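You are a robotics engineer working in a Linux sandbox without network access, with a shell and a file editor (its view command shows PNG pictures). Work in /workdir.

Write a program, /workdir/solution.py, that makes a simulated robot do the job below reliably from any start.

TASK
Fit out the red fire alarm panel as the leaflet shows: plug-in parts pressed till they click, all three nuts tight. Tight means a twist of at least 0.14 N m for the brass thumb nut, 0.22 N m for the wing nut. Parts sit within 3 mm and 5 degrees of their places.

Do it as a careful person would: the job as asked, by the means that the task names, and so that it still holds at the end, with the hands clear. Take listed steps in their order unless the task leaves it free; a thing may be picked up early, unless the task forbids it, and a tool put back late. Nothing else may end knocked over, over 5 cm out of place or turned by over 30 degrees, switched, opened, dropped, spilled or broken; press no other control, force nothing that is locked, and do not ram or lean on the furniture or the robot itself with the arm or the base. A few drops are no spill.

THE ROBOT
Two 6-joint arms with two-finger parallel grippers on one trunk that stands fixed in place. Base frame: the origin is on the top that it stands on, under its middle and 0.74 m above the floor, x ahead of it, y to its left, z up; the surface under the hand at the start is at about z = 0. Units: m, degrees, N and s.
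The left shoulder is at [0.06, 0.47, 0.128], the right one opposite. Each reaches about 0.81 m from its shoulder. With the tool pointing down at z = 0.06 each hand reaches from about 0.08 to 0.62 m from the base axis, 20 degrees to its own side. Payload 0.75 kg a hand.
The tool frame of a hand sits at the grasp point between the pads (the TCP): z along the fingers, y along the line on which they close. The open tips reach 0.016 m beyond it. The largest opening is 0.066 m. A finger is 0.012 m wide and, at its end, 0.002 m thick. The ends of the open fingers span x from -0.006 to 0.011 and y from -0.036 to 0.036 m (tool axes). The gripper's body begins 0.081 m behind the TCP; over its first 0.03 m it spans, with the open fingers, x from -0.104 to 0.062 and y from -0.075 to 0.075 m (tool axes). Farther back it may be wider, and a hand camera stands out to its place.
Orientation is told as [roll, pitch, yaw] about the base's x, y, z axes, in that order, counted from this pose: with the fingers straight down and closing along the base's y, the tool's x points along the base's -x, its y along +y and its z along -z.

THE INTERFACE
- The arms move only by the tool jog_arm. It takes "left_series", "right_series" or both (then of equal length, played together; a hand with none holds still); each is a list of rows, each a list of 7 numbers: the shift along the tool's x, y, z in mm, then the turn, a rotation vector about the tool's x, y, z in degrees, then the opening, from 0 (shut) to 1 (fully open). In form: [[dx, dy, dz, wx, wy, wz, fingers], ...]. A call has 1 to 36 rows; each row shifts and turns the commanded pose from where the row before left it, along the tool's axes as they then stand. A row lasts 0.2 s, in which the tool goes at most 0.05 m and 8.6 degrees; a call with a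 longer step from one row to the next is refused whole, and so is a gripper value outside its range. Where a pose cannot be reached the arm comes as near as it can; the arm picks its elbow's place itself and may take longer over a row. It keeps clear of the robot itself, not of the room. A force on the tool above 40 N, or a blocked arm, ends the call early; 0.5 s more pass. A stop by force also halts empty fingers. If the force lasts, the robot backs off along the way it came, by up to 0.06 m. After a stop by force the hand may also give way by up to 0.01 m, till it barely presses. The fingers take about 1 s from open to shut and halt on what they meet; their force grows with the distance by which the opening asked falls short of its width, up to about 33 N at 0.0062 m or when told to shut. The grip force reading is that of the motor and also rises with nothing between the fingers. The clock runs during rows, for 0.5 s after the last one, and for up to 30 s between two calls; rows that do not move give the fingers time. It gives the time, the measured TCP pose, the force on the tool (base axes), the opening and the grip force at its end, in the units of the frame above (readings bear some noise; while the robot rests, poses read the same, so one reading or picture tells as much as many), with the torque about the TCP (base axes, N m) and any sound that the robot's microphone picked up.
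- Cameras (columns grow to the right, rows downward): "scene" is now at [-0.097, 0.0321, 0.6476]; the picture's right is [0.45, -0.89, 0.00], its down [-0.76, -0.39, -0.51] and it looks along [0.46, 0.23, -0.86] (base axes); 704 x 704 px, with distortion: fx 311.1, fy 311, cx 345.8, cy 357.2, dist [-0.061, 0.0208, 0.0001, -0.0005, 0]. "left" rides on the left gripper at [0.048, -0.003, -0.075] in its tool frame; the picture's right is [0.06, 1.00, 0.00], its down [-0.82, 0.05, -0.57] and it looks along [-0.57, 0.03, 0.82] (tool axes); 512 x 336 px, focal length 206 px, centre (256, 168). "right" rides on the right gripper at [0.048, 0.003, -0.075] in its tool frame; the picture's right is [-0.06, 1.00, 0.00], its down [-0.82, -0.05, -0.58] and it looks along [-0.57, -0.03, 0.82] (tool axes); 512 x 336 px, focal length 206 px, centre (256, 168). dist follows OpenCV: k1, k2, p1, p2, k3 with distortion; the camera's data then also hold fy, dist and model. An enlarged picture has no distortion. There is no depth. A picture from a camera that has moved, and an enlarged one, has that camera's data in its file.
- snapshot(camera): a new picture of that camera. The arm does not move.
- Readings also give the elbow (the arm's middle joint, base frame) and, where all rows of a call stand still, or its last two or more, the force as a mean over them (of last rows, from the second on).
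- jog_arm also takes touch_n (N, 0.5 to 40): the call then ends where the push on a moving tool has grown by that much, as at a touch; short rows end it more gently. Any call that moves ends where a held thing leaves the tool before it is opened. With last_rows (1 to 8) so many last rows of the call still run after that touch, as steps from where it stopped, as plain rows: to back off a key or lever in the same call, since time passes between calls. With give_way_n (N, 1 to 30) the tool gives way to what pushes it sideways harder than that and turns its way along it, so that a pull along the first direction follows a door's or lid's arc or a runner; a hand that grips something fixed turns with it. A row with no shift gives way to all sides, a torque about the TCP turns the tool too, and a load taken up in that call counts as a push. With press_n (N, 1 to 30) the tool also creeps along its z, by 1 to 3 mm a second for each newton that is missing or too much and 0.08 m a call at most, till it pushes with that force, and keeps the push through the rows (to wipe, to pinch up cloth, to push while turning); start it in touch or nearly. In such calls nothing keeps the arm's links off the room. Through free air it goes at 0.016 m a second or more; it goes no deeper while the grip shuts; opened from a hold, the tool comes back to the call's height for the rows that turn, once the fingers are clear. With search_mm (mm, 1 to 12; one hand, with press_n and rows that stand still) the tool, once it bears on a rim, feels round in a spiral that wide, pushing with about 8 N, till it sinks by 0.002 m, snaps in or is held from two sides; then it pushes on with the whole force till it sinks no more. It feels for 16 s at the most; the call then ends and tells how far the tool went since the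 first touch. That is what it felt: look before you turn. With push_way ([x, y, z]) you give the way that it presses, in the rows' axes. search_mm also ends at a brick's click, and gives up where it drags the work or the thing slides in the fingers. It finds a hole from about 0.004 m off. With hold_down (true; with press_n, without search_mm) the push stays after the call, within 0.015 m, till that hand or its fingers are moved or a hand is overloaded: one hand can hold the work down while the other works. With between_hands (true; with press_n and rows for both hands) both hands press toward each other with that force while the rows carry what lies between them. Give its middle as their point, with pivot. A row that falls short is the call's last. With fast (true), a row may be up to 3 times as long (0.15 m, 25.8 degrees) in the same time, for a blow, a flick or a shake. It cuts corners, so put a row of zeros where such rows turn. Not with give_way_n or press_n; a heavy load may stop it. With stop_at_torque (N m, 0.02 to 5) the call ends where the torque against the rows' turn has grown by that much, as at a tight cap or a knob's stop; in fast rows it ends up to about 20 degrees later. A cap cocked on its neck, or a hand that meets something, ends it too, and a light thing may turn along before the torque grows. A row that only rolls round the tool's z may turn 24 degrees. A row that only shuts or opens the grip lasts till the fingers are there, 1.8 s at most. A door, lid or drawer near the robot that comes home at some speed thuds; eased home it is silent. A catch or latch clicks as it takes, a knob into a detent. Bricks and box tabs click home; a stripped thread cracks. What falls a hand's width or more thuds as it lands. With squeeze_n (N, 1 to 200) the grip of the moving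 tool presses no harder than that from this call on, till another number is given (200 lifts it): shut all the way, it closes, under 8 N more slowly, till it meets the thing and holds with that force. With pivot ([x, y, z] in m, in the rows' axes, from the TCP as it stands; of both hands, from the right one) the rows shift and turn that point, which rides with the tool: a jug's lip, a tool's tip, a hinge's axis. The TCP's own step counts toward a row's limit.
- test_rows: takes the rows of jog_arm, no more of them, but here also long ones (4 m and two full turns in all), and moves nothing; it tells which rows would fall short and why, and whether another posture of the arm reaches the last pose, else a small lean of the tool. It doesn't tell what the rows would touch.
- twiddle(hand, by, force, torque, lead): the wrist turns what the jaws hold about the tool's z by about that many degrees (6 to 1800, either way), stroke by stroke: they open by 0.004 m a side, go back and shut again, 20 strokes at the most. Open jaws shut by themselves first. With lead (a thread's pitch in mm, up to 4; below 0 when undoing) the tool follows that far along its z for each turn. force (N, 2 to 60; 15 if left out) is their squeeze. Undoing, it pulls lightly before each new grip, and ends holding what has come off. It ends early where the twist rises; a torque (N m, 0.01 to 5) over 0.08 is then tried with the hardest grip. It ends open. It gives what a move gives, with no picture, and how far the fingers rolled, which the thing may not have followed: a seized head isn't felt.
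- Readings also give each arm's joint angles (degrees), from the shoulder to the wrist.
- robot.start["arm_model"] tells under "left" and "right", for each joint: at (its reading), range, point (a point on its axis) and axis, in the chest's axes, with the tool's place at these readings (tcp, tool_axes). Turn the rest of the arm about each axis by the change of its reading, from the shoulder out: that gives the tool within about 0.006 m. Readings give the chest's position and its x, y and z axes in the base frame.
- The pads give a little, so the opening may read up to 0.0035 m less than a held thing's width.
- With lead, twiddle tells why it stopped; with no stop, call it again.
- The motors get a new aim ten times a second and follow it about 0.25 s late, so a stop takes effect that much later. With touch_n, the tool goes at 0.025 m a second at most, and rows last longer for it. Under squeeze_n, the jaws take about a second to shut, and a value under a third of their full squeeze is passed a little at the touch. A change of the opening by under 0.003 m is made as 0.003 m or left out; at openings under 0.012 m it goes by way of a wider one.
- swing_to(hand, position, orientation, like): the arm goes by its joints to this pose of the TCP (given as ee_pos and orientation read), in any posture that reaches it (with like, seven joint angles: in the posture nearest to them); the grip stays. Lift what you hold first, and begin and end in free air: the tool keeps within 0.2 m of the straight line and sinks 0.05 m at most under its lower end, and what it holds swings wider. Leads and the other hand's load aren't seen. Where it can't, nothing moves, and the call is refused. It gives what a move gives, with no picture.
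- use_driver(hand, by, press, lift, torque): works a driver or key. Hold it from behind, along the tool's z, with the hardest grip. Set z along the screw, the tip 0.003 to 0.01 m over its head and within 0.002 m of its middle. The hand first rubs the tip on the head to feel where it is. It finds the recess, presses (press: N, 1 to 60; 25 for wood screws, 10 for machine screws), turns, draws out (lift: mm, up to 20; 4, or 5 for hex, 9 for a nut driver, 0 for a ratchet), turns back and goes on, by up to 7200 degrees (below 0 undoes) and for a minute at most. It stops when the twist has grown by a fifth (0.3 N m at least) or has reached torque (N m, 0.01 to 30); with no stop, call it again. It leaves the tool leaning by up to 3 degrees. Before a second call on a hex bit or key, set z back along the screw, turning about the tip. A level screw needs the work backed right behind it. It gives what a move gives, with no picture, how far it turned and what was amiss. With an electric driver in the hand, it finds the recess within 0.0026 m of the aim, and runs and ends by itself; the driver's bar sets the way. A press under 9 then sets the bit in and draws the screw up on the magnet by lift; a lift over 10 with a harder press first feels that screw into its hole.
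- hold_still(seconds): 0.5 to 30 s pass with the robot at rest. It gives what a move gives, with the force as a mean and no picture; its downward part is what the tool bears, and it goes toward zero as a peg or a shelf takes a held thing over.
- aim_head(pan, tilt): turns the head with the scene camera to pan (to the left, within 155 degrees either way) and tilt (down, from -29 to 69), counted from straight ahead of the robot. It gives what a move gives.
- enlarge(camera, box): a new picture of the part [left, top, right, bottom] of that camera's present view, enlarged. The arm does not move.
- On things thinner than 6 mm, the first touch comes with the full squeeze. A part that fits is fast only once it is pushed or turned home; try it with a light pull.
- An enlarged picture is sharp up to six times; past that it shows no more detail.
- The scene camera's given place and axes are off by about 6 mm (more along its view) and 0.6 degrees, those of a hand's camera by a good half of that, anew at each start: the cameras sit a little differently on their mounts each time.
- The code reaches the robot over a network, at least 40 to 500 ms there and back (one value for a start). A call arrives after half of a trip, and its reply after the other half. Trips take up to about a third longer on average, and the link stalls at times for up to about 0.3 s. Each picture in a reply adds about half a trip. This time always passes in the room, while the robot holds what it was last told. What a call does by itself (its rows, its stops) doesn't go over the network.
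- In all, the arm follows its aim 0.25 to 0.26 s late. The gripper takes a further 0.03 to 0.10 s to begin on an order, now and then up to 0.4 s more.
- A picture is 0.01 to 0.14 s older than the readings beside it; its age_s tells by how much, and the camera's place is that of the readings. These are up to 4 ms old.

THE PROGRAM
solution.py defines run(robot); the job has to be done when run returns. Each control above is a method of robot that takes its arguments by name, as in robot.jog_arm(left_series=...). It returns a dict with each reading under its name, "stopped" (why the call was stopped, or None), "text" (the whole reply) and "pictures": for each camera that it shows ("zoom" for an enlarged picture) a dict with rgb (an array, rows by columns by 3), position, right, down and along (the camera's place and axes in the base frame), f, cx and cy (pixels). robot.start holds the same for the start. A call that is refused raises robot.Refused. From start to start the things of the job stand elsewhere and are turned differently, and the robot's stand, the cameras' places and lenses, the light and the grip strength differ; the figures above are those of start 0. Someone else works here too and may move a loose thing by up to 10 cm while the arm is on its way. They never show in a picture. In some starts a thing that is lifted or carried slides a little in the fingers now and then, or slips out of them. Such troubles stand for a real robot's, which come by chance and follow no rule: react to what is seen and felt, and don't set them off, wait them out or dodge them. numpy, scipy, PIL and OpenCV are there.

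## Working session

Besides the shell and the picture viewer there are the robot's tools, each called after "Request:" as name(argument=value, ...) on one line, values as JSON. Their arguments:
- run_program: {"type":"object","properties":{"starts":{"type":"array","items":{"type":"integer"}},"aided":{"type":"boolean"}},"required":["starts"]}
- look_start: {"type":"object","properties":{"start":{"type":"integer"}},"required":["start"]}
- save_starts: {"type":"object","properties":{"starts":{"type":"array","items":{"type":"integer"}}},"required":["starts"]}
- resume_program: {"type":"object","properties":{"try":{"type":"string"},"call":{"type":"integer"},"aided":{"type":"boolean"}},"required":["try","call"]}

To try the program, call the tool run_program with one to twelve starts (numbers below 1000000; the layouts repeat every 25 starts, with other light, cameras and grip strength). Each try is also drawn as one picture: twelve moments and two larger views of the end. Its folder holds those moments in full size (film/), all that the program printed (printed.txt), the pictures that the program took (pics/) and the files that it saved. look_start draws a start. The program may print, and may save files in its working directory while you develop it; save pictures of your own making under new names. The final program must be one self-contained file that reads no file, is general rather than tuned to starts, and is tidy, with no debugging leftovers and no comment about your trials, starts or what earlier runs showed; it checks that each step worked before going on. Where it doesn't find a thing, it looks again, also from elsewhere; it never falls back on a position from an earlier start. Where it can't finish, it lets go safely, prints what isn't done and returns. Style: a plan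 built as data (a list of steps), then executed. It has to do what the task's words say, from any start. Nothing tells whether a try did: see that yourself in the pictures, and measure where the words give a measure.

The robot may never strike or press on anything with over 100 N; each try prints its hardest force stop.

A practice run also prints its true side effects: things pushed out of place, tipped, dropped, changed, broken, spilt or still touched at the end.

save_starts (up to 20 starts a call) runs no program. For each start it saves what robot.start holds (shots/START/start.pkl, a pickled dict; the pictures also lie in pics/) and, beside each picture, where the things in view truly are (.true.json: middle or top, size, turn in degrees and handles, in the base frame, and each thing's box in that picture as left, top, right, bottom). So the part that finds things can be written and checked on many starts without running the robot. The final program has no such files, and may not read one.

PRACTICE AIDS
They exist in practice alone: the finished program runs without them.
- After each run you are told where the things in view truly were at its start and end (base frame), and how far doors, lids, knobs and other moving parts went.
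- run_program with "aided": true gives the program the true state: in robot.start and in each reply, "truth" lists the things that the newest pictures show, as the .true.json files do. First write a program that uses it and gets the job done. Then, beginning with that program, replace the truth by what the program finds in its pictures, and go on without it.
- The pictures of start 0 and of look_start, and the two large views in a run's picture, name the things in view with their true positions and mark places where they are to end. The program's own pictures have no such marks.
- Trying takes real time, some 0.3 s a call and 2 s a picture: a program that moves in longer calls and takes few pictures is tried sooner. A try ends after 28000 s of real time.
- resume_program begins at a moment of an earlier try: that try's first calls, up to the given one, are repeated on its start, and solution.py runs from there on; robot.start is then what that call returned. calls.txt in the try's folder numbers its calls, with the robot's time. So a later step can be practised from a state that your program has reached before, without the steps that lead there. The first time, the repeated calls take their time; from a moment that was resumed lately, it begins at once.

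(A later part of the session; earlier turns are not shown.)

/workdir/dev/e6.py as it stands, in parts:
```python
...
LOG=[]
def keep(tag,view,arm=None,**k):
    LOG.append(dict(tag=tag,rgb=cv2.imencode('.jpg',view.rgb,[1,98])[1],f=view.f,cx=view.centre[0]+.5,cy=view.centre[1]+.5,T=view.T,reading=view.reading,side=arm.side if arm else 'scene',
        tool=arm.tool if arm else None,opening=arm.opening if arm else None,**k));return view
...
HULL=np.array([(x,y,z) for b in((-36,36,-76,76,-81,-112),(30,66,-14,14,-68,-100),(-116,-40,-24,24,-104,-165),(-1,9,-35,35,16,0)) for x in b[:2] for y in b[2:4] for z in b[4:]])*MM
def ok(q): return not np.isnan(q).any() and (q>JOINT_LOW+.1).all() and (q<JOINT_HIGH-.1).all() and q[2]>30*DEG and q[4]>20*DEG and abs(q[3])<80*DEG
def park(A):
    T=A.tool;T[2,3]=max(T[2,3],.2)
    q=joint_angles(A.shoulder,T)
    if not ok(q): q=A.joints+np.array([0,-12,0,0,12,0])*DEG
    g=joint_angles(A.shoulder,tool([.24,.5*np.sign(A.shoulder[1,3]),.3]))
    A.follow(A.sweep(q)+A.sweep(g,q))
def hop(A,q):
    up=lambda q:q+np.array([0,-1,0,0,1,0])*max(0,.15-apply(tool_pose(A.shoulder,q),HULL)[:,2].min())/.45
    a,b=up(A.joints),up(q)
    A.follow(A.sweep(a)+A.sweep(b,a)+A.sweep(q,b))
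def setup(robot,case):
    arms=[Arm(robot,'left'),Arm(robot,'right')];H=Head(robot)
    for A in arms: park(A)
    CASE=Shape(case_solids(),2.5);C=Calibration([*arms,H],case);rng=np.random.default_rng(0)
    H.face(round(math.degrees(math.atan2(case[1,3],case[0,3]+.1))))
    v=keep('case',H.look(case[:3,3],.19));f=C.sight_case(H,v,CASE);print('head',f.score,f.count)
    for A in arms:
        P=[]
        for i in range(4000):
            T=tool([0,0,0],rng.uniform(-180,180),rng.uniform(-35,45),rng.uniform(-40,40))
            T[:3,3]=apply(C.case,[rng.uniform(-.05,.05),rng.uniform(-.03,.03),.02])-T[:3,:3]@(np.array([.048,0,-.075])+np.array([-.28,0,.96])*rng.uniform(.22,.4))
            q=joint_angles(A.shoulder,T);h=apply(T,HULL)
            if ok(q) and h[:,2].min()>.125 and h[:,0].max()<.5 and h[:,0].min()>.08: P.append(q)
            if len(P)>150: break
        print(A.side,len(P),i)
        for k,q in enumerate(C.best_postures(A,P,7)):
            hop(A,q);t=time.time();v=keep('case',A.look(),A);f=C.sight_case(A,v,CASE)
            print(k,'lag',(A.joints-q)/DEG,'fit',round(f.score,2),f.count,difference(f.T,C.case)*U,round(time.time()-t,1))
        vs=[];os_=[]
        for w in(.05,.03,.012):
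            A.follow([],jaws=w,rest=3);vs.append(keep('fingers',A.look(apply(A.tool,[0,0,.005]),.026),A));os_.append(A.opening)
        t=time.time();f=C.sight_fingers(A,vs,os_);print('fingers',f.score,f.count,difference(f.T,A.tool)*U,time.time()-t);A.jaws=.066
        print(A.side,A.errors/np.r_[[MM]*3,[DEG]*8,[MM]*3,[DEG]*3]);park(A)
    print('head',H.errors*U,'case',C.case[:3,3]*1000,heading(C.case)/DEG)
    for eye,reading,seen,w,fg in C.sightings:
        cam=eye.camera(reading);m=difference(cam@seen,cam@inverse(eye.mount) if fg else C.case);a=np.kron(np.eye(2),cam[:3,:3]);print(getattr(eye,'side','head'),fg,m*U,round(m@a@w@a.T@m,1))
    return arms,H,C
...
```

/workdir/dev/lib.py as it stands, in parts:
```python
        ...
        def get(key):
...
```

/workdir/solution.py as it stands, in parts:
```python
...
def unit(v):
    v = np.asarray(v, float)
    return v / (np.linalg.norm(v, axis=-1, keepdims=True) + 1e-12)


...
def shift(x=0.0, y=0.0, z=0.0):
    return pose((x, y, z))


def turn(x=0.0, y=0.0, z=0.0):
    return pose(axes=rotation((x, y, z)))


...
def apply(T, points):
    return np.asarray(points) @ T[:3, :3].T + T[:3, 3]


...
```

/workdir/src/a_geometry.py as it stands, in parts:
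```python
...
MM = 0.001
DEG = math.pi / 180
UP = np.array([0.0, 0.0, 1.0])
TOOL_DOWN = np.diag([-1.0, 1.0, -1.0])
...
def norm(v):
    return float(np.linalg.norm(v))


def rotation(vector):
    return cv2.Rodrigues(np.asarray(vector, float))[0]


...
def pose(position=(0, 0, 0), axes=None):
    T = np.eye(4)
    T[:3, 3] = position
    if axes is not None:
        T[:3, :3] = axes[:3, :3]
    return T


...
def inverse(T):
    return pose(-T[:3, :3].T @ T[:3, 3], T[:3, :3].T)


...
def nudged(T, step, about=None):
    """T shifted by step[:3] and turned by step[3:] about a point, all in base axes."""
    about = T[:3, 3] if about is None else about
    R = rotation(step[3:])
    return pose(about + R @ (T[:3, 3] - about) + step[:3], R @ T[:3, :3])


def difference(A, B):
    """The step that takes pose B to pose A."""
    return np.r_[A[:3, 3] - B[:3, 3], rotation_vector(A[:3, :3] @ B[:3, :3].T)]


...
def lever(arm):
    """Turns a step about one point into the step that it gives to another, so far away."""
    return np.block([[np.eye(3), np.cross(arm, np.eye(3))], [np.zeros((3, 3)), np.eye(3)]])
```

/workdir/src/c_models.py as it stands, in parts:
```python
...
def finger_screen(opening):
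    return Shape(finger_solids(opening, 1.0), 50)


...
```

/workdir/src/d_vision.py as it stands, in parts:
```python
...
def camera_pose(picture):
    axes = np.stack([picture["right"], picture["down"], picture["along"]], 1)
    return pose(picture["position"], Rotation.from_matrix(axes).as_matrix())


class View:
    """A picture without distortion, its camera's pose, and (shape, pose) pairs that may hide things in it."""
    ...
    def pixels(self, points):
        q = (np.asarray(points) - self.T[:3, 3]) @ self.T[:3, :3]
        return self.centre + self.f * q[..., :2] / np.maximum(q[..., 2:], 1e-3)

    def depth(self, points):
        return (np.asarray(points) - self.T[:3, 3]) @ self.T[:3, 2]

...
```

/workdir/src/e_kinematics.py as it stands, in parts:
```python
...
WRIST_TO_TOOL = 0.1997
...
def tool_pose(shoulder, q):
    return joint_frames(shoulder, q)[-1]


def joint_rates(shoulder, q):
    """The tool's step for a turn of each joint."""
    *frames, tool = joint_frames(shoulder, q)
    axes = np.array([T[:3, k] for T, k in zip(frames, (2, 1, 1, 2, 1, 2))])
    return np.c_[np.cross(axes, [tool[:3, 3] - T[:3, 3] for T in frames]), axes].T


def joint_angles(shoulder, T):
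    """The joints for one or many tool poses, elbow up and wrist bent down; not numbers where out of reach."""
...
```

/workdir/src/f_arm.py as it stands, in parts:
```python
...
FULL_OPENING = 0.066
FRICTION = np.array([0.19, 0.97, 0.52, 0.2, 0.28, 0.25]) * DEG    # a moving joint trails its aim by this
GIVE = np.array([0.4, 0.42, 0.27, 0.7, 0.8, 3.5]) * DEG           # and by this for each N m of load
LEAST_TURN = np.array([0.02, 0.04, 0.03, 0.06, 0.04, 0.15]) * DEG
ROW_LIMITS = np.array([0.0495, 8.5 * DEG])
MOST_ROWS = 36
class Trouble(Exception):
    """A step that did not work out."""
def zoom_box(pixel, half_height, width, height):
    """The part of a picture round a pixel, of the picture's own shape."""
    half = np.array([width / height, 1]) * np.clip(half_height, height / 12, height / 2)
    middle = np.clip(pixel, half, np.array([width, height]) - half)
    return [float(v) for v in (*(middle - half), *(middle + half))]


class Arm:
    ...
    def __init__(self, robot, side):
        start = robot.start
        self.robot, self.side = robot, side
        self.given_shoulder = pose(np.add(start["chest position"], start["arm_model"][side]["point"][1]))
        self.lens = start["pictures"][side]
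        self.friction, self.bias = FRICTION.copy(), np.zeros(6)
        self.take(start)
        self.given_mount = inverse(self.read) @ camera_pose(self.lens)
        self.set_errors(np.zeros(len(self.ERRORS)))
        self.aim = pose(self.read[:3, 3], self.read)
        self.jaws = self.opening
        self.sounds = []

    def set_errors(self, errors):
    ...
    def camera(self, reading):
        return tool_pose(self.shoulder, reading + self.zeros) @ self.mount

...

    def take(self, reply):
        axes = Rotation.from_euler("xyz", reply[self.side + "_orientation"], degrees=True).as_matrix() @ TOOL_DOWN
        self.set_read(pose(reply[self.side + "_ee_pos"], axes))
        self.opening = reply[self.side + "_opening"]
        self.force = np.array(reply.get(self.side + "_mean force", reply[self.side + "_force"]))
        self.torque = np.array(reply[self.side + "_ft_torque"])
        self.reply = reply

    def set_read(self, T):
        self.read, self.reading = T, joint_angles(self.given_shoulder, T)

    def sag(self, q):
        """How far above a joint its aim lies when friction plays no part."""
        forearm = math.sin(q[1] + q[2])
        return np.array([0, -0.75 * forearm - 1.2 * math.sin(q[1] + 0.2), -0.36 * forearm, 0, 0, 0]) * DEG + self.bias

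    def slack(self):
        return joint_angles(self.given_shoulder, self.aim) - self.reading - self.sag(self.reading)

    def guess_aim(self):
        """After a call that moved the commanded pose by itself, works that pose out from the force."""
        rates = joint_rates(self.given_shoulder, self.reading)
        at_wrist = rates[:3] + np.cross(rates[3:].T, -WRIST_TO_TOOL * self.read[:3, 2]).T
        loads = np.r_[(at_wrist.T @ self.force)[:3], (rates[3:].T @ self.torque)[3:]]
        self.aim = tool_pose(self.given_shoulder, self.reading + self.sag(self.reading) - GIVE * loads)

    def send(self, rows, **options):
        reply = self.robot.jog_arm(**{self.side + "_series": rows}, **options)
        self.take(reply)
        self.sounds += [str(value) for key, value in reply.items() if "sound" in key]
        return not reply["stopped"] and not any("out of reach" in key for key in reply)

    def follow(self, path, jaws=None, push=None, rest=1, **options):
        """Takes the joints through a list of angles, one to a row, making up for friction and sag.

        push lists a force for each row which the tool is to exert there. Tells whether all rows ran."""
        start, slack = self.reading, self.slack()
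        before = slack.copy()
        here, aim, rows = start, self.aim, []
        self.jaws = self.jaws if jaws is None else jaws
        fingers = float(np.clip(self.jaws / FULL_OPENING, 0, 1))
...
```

View /workdir/tmp/a.jpg

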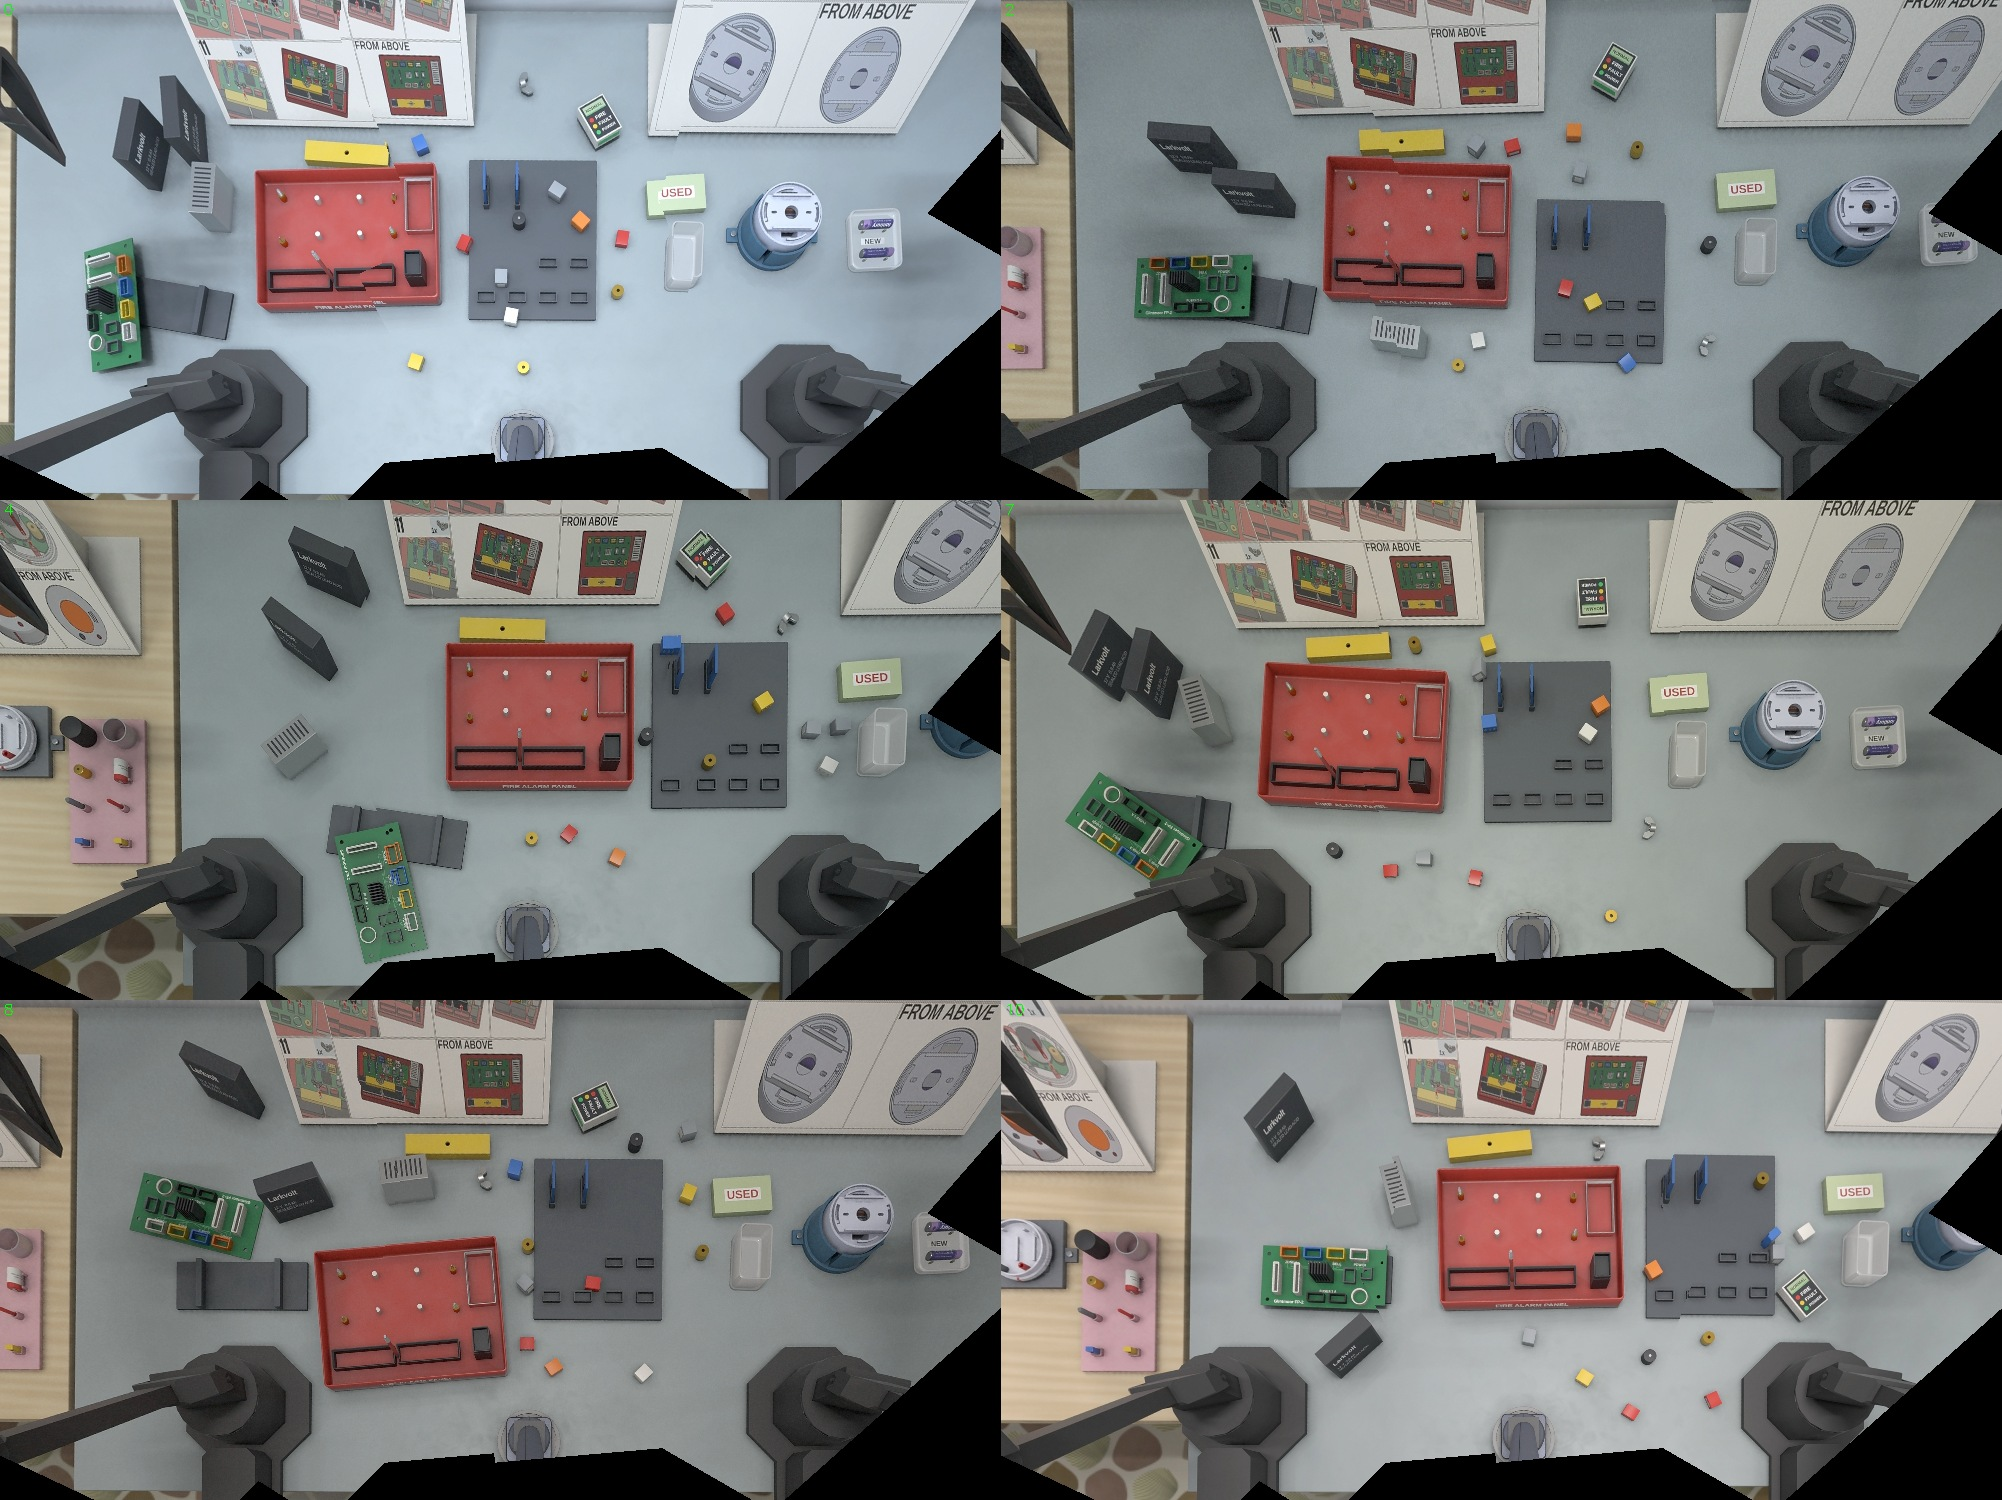

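View /workdir/pics/leaflet_mosaic.png

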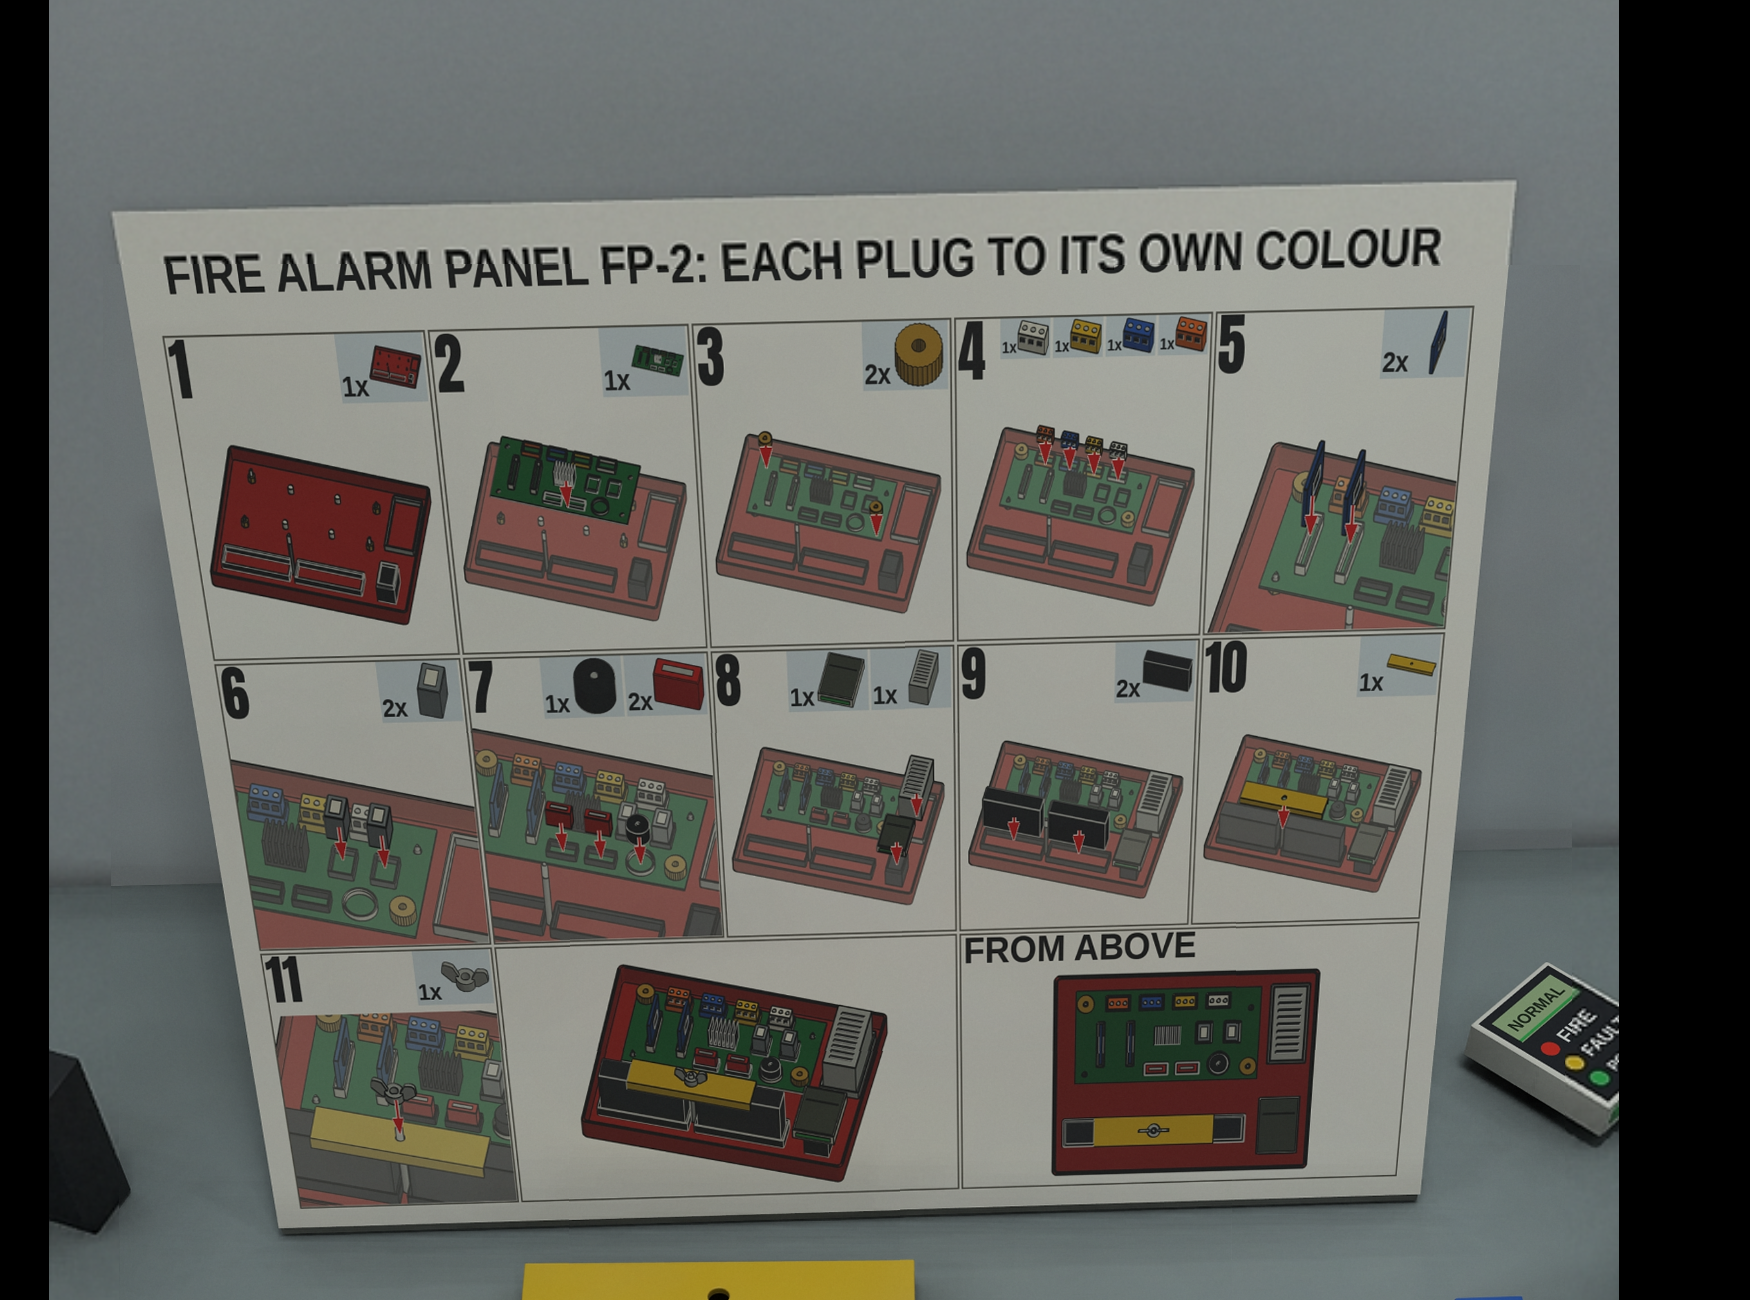

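```bash
cd /workdir
python3 - <<'E'
s=open('src/f_arm.py').read()
head=s[:s.index('    def take(self, reply):')]
head=head.replace("FRICTION = np.array([0.19, 0.97, 0.52, 0.2, 0.28, 0.25]) * DEG    # a moving joint trails its aim by this","FRICTION = np.array([0.12, 0.88, 0.35, 0.12, 0.2, 0.13]) * DEG    # a moving joint trails its aim by this")
head=head.replace("LEAST_TURN = np.array([0.02, 0.04, 0.03, 0.06, 0.04, 0.15]) * DEG\n","LEAST_TURN = np.array([0.02, 0.04, 0.03, 0.05, 0.05, 0.12]) * DEG\nCOST_OF_TURNING_BACK = np.array([0.3, 8, 1.5, 0.5, 0.5, 0.1])\n")
head=head.replace("self.friction, self.bias = FRICTION.copy(), np.zeros(6)\n","self.bias, self.burden, self.sounds = np.zeros(6), 0.0, []\n")
head=head.replace("""        self.aim = pose(self.read[:3, 3], self.read)
        self.jaws = self.opening
        self.sounds = []
""","""        self.aim, self.aim_known, self.jaws = self.read, False, self.opening
""")
body='''    def take(self, reply):
        axes = Rotation.from_euler("xyz", reply[self.side + "_orientation"], degrees=True).as_matrix() @ TOOL_DOWN
        self.set_read(pose(reply[self.side + "_ee_pos"], axes))
        self.opening = reply[self.side + "_opening"]
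        self.force = np.array(reply.get(self.side + "_mean force", reply[self.side + "_force"]))
        self.torque = np.array(reply[self.side + "_ft_torque"])
        self.sounds += [str(value) for key, value in reply.items() if "sound" in key]
        self.reply, self.lens_to_read = reply, None

    def set_read(self, T):
        self.read, self.reading = T, joint_angles(self.given_shoulder, T)

    def sag(self, q):
        """How far above a joint its aim lies when friction plays no part."""
        forearm = math.sin(q[1] + q[2])
        own = np.array([0, -0.75 * forearm - 1.2 * math.sin(q[1] + 0.2), -0.36 * forearm, 0, 0, 0]) * DEG
        return own + self.bias + (GIVE * joint_rates(self.shoulder, q)[2] * self.burden if self.burden else 0)

    def slack(self):
        return joint_angles(self.given_shoulder, self.aim) - self.reading - self.sag(self.reading)

    def guess_aim(self):
        """After a call that moved the commanded pose by itself, works that pose out from the force."""
        rates = joint_rates(self.given_shoulder, self.reading)
        at_wrist = rates[:3] + np.cross(rates[3:].T, -WRIST_TO_TOOL * self.read[:3, 2]).T
        loads = np.r_[(at_wrist.T @ (self.force + self.burden * UP))[:3], (rates[3:].T @ self.torque)[3:]]
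        self.aim = tool_pose(self.given_shoulder, self.reading + self.sag(self.reading) - GIVE * loads)
        self.aim_known = False

    def swing(self, q):
        """Goes to these joints through free air, after which the commanded pose is known exactly."""
        aim = tool_pose(self.given_shoulder, q - self.zeros + self.sag(q))
        angles = Rotation.from_matrix(aim[:3, :3] @ TOOL_DOWN).as_euler("xyz", degrees=True)
        like = np.insert(q * ((-1, 1, 1, -1, 1, -1) if self.side == "left" else 1) / DEG, 2, 0)
        try:
            self.take(self.robot.swing_to(hand=self.side, position=aim[:3, 3].tolist(), orientation=angles.tolist(),
                                          like=like.tolist()))
        except self.robot.Refused as refusal:
            raise Trouble(f"the {self.side} arm cannot swing: {refusal}") from None
        self.aim, self.aim_known = aim, True
        if self.reply["stopped"]:
            self.guess_aim()

    def send(self, rows, **options):
        self.take(self.robot.jog_arm(**{self.side + "_series": rows}, **options))
        if self.reply["stopped"] or any("out of reach" in key for key in self.reply):
            self.guess_aim()
            return False
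        return True

    def row(self, step=(0,) * 6):
        return [*map(float, step), float(np.clip(self.jaws / FULL_OPENING, 0, 1))]

    def grip(self, jaws, **options):
        self.jaws = jaws
        self.send([self.row()] * 2, **options)

    def follow(self, path, push=None, learn=True, rest=1):
        """Takes the joints through a list of angles, one to a row, making up for friction and sag.

        push lists a force for each row which the tool is to exert there. Tells whether all rows ran."""
        start, slack = self.reading, self.slack()
        here, aim, rows, travel = start, self.aim, [], np.zeros(6)
        for i, q in enumerate(path):
            step = q - self.zeros - here
            step = step * (np.abs(step) > LEAST_TURN)
            here, travel = here + step, np.where(step * travel < 0, 0, travel) + step
            slack = np.where(step != 0, np.sign(step) * FRICTION, slack)
            load = 0 if push is None else GIVE * (joint_rates(self.shoulder, q)[:3].T @ push[i])
            change = difference(tool_pose(self.given_shoulder, here + self.sag(here) + slack + load), aim)
            count = max(1, math.ceil(max(np.linalg.norm(change.reshape(2, 3), axis=1) / ROW_LIMITS)))
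            for _ in range(count):
                local = (change.reshape(2, 3) @ aim[:3, :3]) / count
                rows.append(self.row([*local[0] / MM, *local[1] / DEG]))
                aim = aim @ pose(local[0], rotation(local[1]))
        rows += [self.row()] * rest
        if not all(self.send(rows[i:i + MOST_ROWS]) for i in range(0, len(rows), MOST_ROWS)):
            return False
        self.aim = aim
        if learn and push is None:
            slid = (np.abs(travel) > 0.7 * DEG) | ((self.reading - start) * np.sign(travel) > 0.1 * DEG)
            found = self.slack()
            excess = np.where(slid, found - slack, found - np.clip(found, -FRICTION, FRICTION))
            self.bias = np.clip(self.bias + (0.6 if norm(change[:3]) < 6 * MM else 0.3) * excess, -DEG, DEG)
        return True

    def steer(self, goal, point=None):
        """The joints for a small move; those with much friction turn back only where the others can't do it."""
        tool, slack = self.tool, self.slack()
        frame = lever(np.zeros(3) if point is None else point - tool[:3, 3])
        frame = frame / np.array([0.2 * MM, 0.2 * MM, 0.7 * MM, 0.35 * DEG, 0.35 * DEG, 0.25 * DEG])[:, None]
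        rates, miss = frame @ joint_rates(self.shoulder, self.joints), frame @ difference(goal, tool)
        choices = []
        for free in itertools.product((1,), (0, 1), (0, 1), (0, 1), (0, 1), (1,)):
            step = np.linalg.lstsq(rates * free, miss, rcond=1e-6)[0] * free
            choices.append((norm(rates @ step - miss) ** 2 + COST_OF_TURNING_BACK @ (step * slack < 0), step))
        return self.joints + min(choices, key=lambda c: c[0])[1]

    def is_at(self, goal, within, point=None):
        """Whether the tool, or a point that rides with it, is so near sideways; in height and turn it may be farther."""
        miss = lever(np.zeros(3) if point is None else point - self.tool[:3, 3]) @ difference(goal, self.tool)
        return norm(miss[:2]) < within and abs(miss[2]) < 2 * within and norm(miss[3:]) < within * 1.6 * DEG / MM

    def settle(self, goal, within, point=None, tries=5):
        for _ in range(tries):
            if self.is_at(goal, within, point):
                return True
            if not self.follow([self.steer(goal, point)], rest=0):
                raise Trouble(f"the {self.side} arm was stopped")
        return self.is_at(goal, within, point)

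    def line(self, goal, start=None, stride=0.025):
        """The joints along a straight move of the tool that slows at its end."""
        start = self.tool if start is None else start
        step = difference(goal, start)
        length, left = max(norm(step[:3]), norm(step[3:]) * 0.2, 1e-6), [0.0]
        while left[-1] + min(stride, 2.5 * MM + 1.5 * left[-1]) < length:
            left.append(left[-1] + min(stride, 2.5 * MM + 1.5 * left[-1]))
        path = joint_angles(self.shoulder, np.array([nudged(start, step * (1 - d / length)) for d in left[::-1]]))
        if np.isnan(path).any():
            raise Trouble(f"out of the {self.side} arm's reach")
        return list(path)

    def slide(self, goal, stride=0.025, learn=True):
        if not self.follow(self.line(goal, stride=stride), learn=learn):
            raise Trouble(f"the {self.side} arm was stopped")

    def sweep(self, goal, start=None):
        """The joints along a move in which they all turn evenly."""
        start = self.joints if start is None else start
        probes = [tool_pose(self.shoulder, start + t * (goal - start)) for t in np.linspace(0, 1, 7)]
        steps = np.array([difference(a, b) for a, b in zip(probes[1:], probes)]).reshape(-1, 2, 3)
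        count = max(1, math.ceil(6 * (np.linalg.norm(steps, axis=2) / ROW_LIMITS).max() / 0.93))
        return [start + (goal - start) * (i + 1) / count for i in range(count)]

    def look(self, point=None, radius=None, screens=()):
        """A picture from the hand's camera: the whole view, or so far round a point."""
        if point is None:
            picture = self.robot.snapshot(camera=self.side)["pictures"][self.side]
        else:
            wide = View(self.lens, self.camera(self.reading))
            box = zoom_box(wide.pixels(point), wide.f * radius / wide.depth(point), wide.width, wide.height)
            picture = self.robot.enlarge(camera=self.side, box=box)["pictures"]["zoom"]
        lens = pose(picture["position"], self.read @ self.given_mount)
        if self.lens_to_read is None:
            self.lens_to_read = inverse(lens) @ self.read
        self.set_read(lens @ self.lens_to_read)
        fingers = finger_screen(round(self.opening / MM))
        view = View(picture, self.camera(self.reading), [(fingers, self.tool), *screens])
        view.reading = self.reading
        return view


'''
open('src/f_arm.py','w').write(head+body)
E
python3 - <<'E'
import pickle,numpy as np
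exec(open('/workdir/dev/lib.py').read())
L=load('008_start6')
for i in (0,1,2,3,5): print(np.round(camera_pose(L[i])[:3].ravel(),4),L[i]['cx'],L[i]['cy'],L[i]['f'])
E
```

```text
[ 0.282  0.777  0.563  0.185  0.959 -0.219 -0.179  0.366 -0.016  0.59  -0.807  0.199] 256.0 168.0 205.7
[ 0.282  0.777  0.563  0.185  0.959 -0.219 -0.179  0.366 -0.016  0.59  -0.807  0.199] 379.0 504.0 617.0
[ 0.282  0.777  0.563  0.185  0.959 -0.219 -0.179  0.366 -0.016  0.59  -0.807  0.199] 133.0 504.0 617.0
[ 0.282  0.777  0.563  0.185  0.959 -0.219 -0.179  0.366 -0.016  0.59  -0.807  0.199] 256.0 264.0 617.0
[ 0.284  0.781  0.556  0.127  0.959 -0.224 -0.176  0.263 -0.013  0.584 -0.812  0.199] 379.0 504.0 617.0
```

```bash
cd /workdir; sed -i 's/lens = pose(picture\["position"\], self.read @ self.given_mount)/lens = camera_pose(picture)/' src/f_arm.py
cat > src/h_clearance.py <<'E'
# ---------------------------------------------------------------------------
# Clearance. A block is a row of numbers: middle, half size, and a 3 x 3 matrix of axes.
# ---------------------------------------------------------------------------

FAR_ENOUGH = 12 * MM
PAD_MIDDLE, PAD_HALF, TIP = 2.5 * MM, 8.5 * MM, 16 * MM


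def spans(rows):
    """Middles and half sizes of boxes given as (x from, x to, y from, y to, z from, z to) in millimetres."""
    ends = np.array(rows, float).reshape(-1, 3, 2) * MM
    return np.c_[ends.mean(2), np.abs(ends[..., 1] - ends[..., 0]) / 2]


def blocks(T, boxes):
    """Boxes carried by one or many poses."""
    T = T[..., None, :, :]
    middles = (T[..., :3, :3] @ boxes[..., :3, None])[..., 0] + T[..., :3, 3]
    return np.concatenate([middles, np.broadcast_to(boxes[..., 3:], middles.shape),
                           np.broadcast_to(T[..., :3, :3].reshape(*T.shape[:-2], 9), (*middles.shape[:-1], 9))], -1)


@functools.lru_cache(maxsize=None)
def hand_boxes(narrow, wide):
    """The room that the hand needs while its fingers move between two openings, given in millimetres."""
    rows = [(-40, 40, -80, 80, -78, -115), (28, 70, -18, 18, -64, -104), (-120, -36, -28, 28, -100, -169),
            (-45, 45, -50, 50, -112, -245)]
    for side in (-1, 1):
        for near, far in itertools.pairwise((0, 4, 9, 16, 26, 38, 50)):
            rows.append((min(-1 - 0.346 * far, -6), max(9.1 + 0.198 * far, 11), side * (narrow / 2 + 0.095 * near),
                         side * (wide / 2 + 1.9 + 0.44 * far), 16 - near, 16 - far))
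        rows.append((-26, 33, side * (narrow / 2 + 4), side * (wide / 2 + 32), -34, -81))
    return spans(rows)


def extents(group):
    return (np.abs(group[..., 6:].reshape(*group.shape[:-1], 3, 3)) @ group[..., 3:6, None])[..., 0]


def gaps(a, b):
    """The distance between the blocks of each pair, or somewhat less; below nothing where they overlap."""
    axes = a[:, 6:].reshape(-1, 3, 3).transpose(0, 2, 1)
    R, t = axes @ b[:, 6:].reshape(-1, 3, 3), axes @ (b[:, :3] - a[:, :3])[..., None]
    size, ha, hb = np.abs(R), a[:, 3:6, None], b[:, None, 3:6]
    i, j = [1, 2, 0], [2, 0, 1]
    of_a = np.abs(t) - ha - (size * hb).sum(2, keepdims=True)
    of_b = np.abs((t * R).sum(1, keepdims=True)) - hb - (size * ha).sum(1, keepdims=True)
    of_both = (np.abs(t[:, j] * R[:, i] - t[:, i] * R[:, j]) - ha[:, i] * size[:, j] - ha[:, j] * size[:, i]
               - hb[..., i] * size[..., j] - hb[..., j] * size[..., i])
    of_both = np.where(size < 0.999, of_both / np.sqrt(np.maximum(1 - R ** 2, 1e-3)), -1.0)
    return np.maximum.reduce([g.max((1, 2)) for g in (of_a, of_b, of_both)])


def clearance(moving, fixed):
    """For each set of moving blocks, the least distance from the fixed ones, counted up to FAR_ENOUGH."""
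    least = np.full(len(moving), FAR_ENOUGH)
    reach, size = extents(moving) + FAR_ENOUGH, extents(fixed)
    low, high = moving[..., :3] - reach, moving[..., :3] + reach
    for block, below, above in zip(fixed, fixed[:, :3] - size, fixed[:, :3] + size):
        if len(moving) and (low.min((0, 1)) < above).all() and (high.max((0, 1)) > below).all():
            which, piece = np.nonzero(((low < above) & (high > below)).all(2))
            np.minimum.at(least, which, gaps(moving[which, piece], np.broadcast_to(block, (len(which), len(block)))))
    return least


E
cat > dev/e9.py <<'E'
def note(A,tag):
    r={k:v for k,v in A.reply.items() if k not in('text','pictures') and (k.startswith(A.side) or not k.startswith(('left_','right_','chest','head'))) and 'joint' not in k and 'elbow' not in k and 'truth' not in k};print(tag,r)
def run(robot):
    tr={t['name']:t for t in robot.start['truth']};c=tr['red panel case']
    (L,R),H,C=setup(robot,pose((c['centre'][0]+.006,c['centre'][1]-.005,0))@turn(z=(c['yaw']+1)*DEG))
    # hand-over rehearsal
    for A in(L,R): A.jaws=.03
    O=shift(.2,0,.16)
    TL=O@turn(x=-45*DEG)@pose(axes=TOOL_DOWN)@turn(z=90*DEG)@shift(-.0025,0,-.014)
    TR=O@turn(x=45*DEG)@pose(axes=TOOL_DOWN)@shift(-.0025,0,-.014)
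    hop(L,joint_angles(L.shoulder,TL@shift(z=-.03)));L.slide(TL);L.grip(.024);print('L',L.settle(TL,.0005),difference(L.tool,TL)*U)
    hop(R,joint_angles(R.shoulder,TR@shift(z=-.06)));R.jaws=.023
    for d in(.04,.03,.02,.012,.006,0):
        T=TR@shift(z=-d);okk=R.follow(R.line(T));R.take(R.reply);L.take(R.reply)
        print('back',d,okk,difference(R.tool,T)*U,difference(L.tool,TL)*U,R.force,'gap',clearance(blocks(R.tool[None],hand_boxes(23,23)),blocks(L.tool,hand_boxes(24,24)))*1000)
        if not okk: note(R,'stop');break
    keep('hand',R.look(),R);keep('hand',L.look(),L);keep('hand',H.look(O[:3,3],.1))
    R.grip(.013);keep('hand',R.look(O[:3,3],.03),R);note(R,'shut')
    R.follow(R.line(TR@shift(z=-.06)));R.swing(R.joints);L.follow(L.line(TL@shift(z=-.05)))
    for A in(L,R): park(A)
    # touch the table with tilted fingers
    A=L;P=np.array([.16,.13,0]) if abs(c['centre'][1]+.02)<.002 else np.array([.13,.2,0])
    for tilt in(0,40,-35):
        A.jaws=.02;T=tool([0,0,0],-60,tilt);T[:3,3]=P+[0,0,.01]-T[:3,:3]@[.004,0,.016]
        hop(A,joint_angles(A.shoulder,shift(z=.03)@T));A.slide(T);print('settle',A.settle(T,.0005),difference(A.tool,T)*U,A.bias/DEG)
        out=[]
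        for k in range(1,12):
            G=shift(z=-.0015*k)@T;A.follow([A.steer(G)],learn=False);out.append((apply(G,[.004,0,.016])[2]*1000,apply(A.tool,[.004,0,.016])[2]*1000,A.force[2]))
            if out[-1][1]-out[-1][0]>4: break
        print('tilt',tilt,np.array(out).T);A.slide(shift(z=.05)@T)
    park(A)
    def close(A,tag,P,r,views,d=.15):
        A.jaws=.066
        for yaw,tilt in views:
            T=tool([0,0,0],yaw,tilt);ray=unit([-.048,0,.11])
            for dd in np.arange(d,.24,.01):
                T[:3,3]=np.array(P)-T[:3,:3]@(np.array([.048,0,-.075])+ray*dd);h=apply(T,HULL);q=joint_angles(A.shoulder,T)
                if h[:,2].min()>(.058 if tag!='tower' else .09): break
            if not ok(q) or q[2]>145*DEG or ((h[:,0]>.52+.3*h[:,2])&(h[:,1]>-.26)).any() or (np.hypot(h[:,0]-.02,h[:,1])<.07).any(): continue
            hop(A,q);keep(tag,A.look(np.array(P),r),A)
    V=((20,0),(110,10),(-70,10),(150,35),(60,35),(-30,35),(-110,35),(70,-20),(-160,35))
    T=[t for t in robot.start['truth']]
    if abs(c['centre'][1]+.02)<.002 and abs(c['centre'][0]-.35)<.002:
        for n,P,r in(('fuse',[.175,-.098,.005],.022),('relay',[.467,-.473,.008],.025),('card',[.42,-.263,.025],.055),('display',[.612,-.29,.015],.045)):
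            close(R,n,P,r,V if n!='display' else((20,-10),(60,-10),(20,20),(70,25),(-10,10),(120,10),(150,-20),(10,45),(50,45),(-30,40)))
    else:
        for n,P,r in(('white',[.465,-.267,.013],.025),('yellow',[.13,-.12,.007],.025),('fuse',[.467,-.214,.011],.022),('card',[.42,-.213,.025],.055)): close(R,n,P,r,V)
    park(R)
    pickle.dump(LOG+[dict(tag='errors',f=0,left=L.errors,right=R.errors,head=H.errors,case=C.case)],open('log.pkl','wb'))
E
python3 - <<'E'
s=open('dev/e6.py').read()
s=s[:s.index('def run')]
s=s.replace("    for A in arms: park(A)\n    CASE","    for A in arms: A.swing(A.joints);park(A)\n    CASE")
s=s.replace("print(k,'lag',(A.joints-q)/DEG,'fit',round(f.score,2),f.count,difference(f.T,C.case)*U,round(time.time()-t,1))","pass")
s=s.replace("A.follow([],jaws=w,rest=3)","A.grip(w)")
s=s[:s.index("    for eye,reading,seen,w,fg")]+"""    M=np.array([difference(eye.camera(reading)@seen,C.case) for eye,reading,seen,w,fg in C.sightings if not fg]);print('rms',np.sqrt((M**2).mean(0))*U,len(M))
    return arms,H,C
"""
open('dev/helpers.py','w').write(s)
E
cat src/*.py dev/helpers.py dev/e9.py > solution.py; python3 -c "exec(open('solution.py').read())"
```

```text
(no output)
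```

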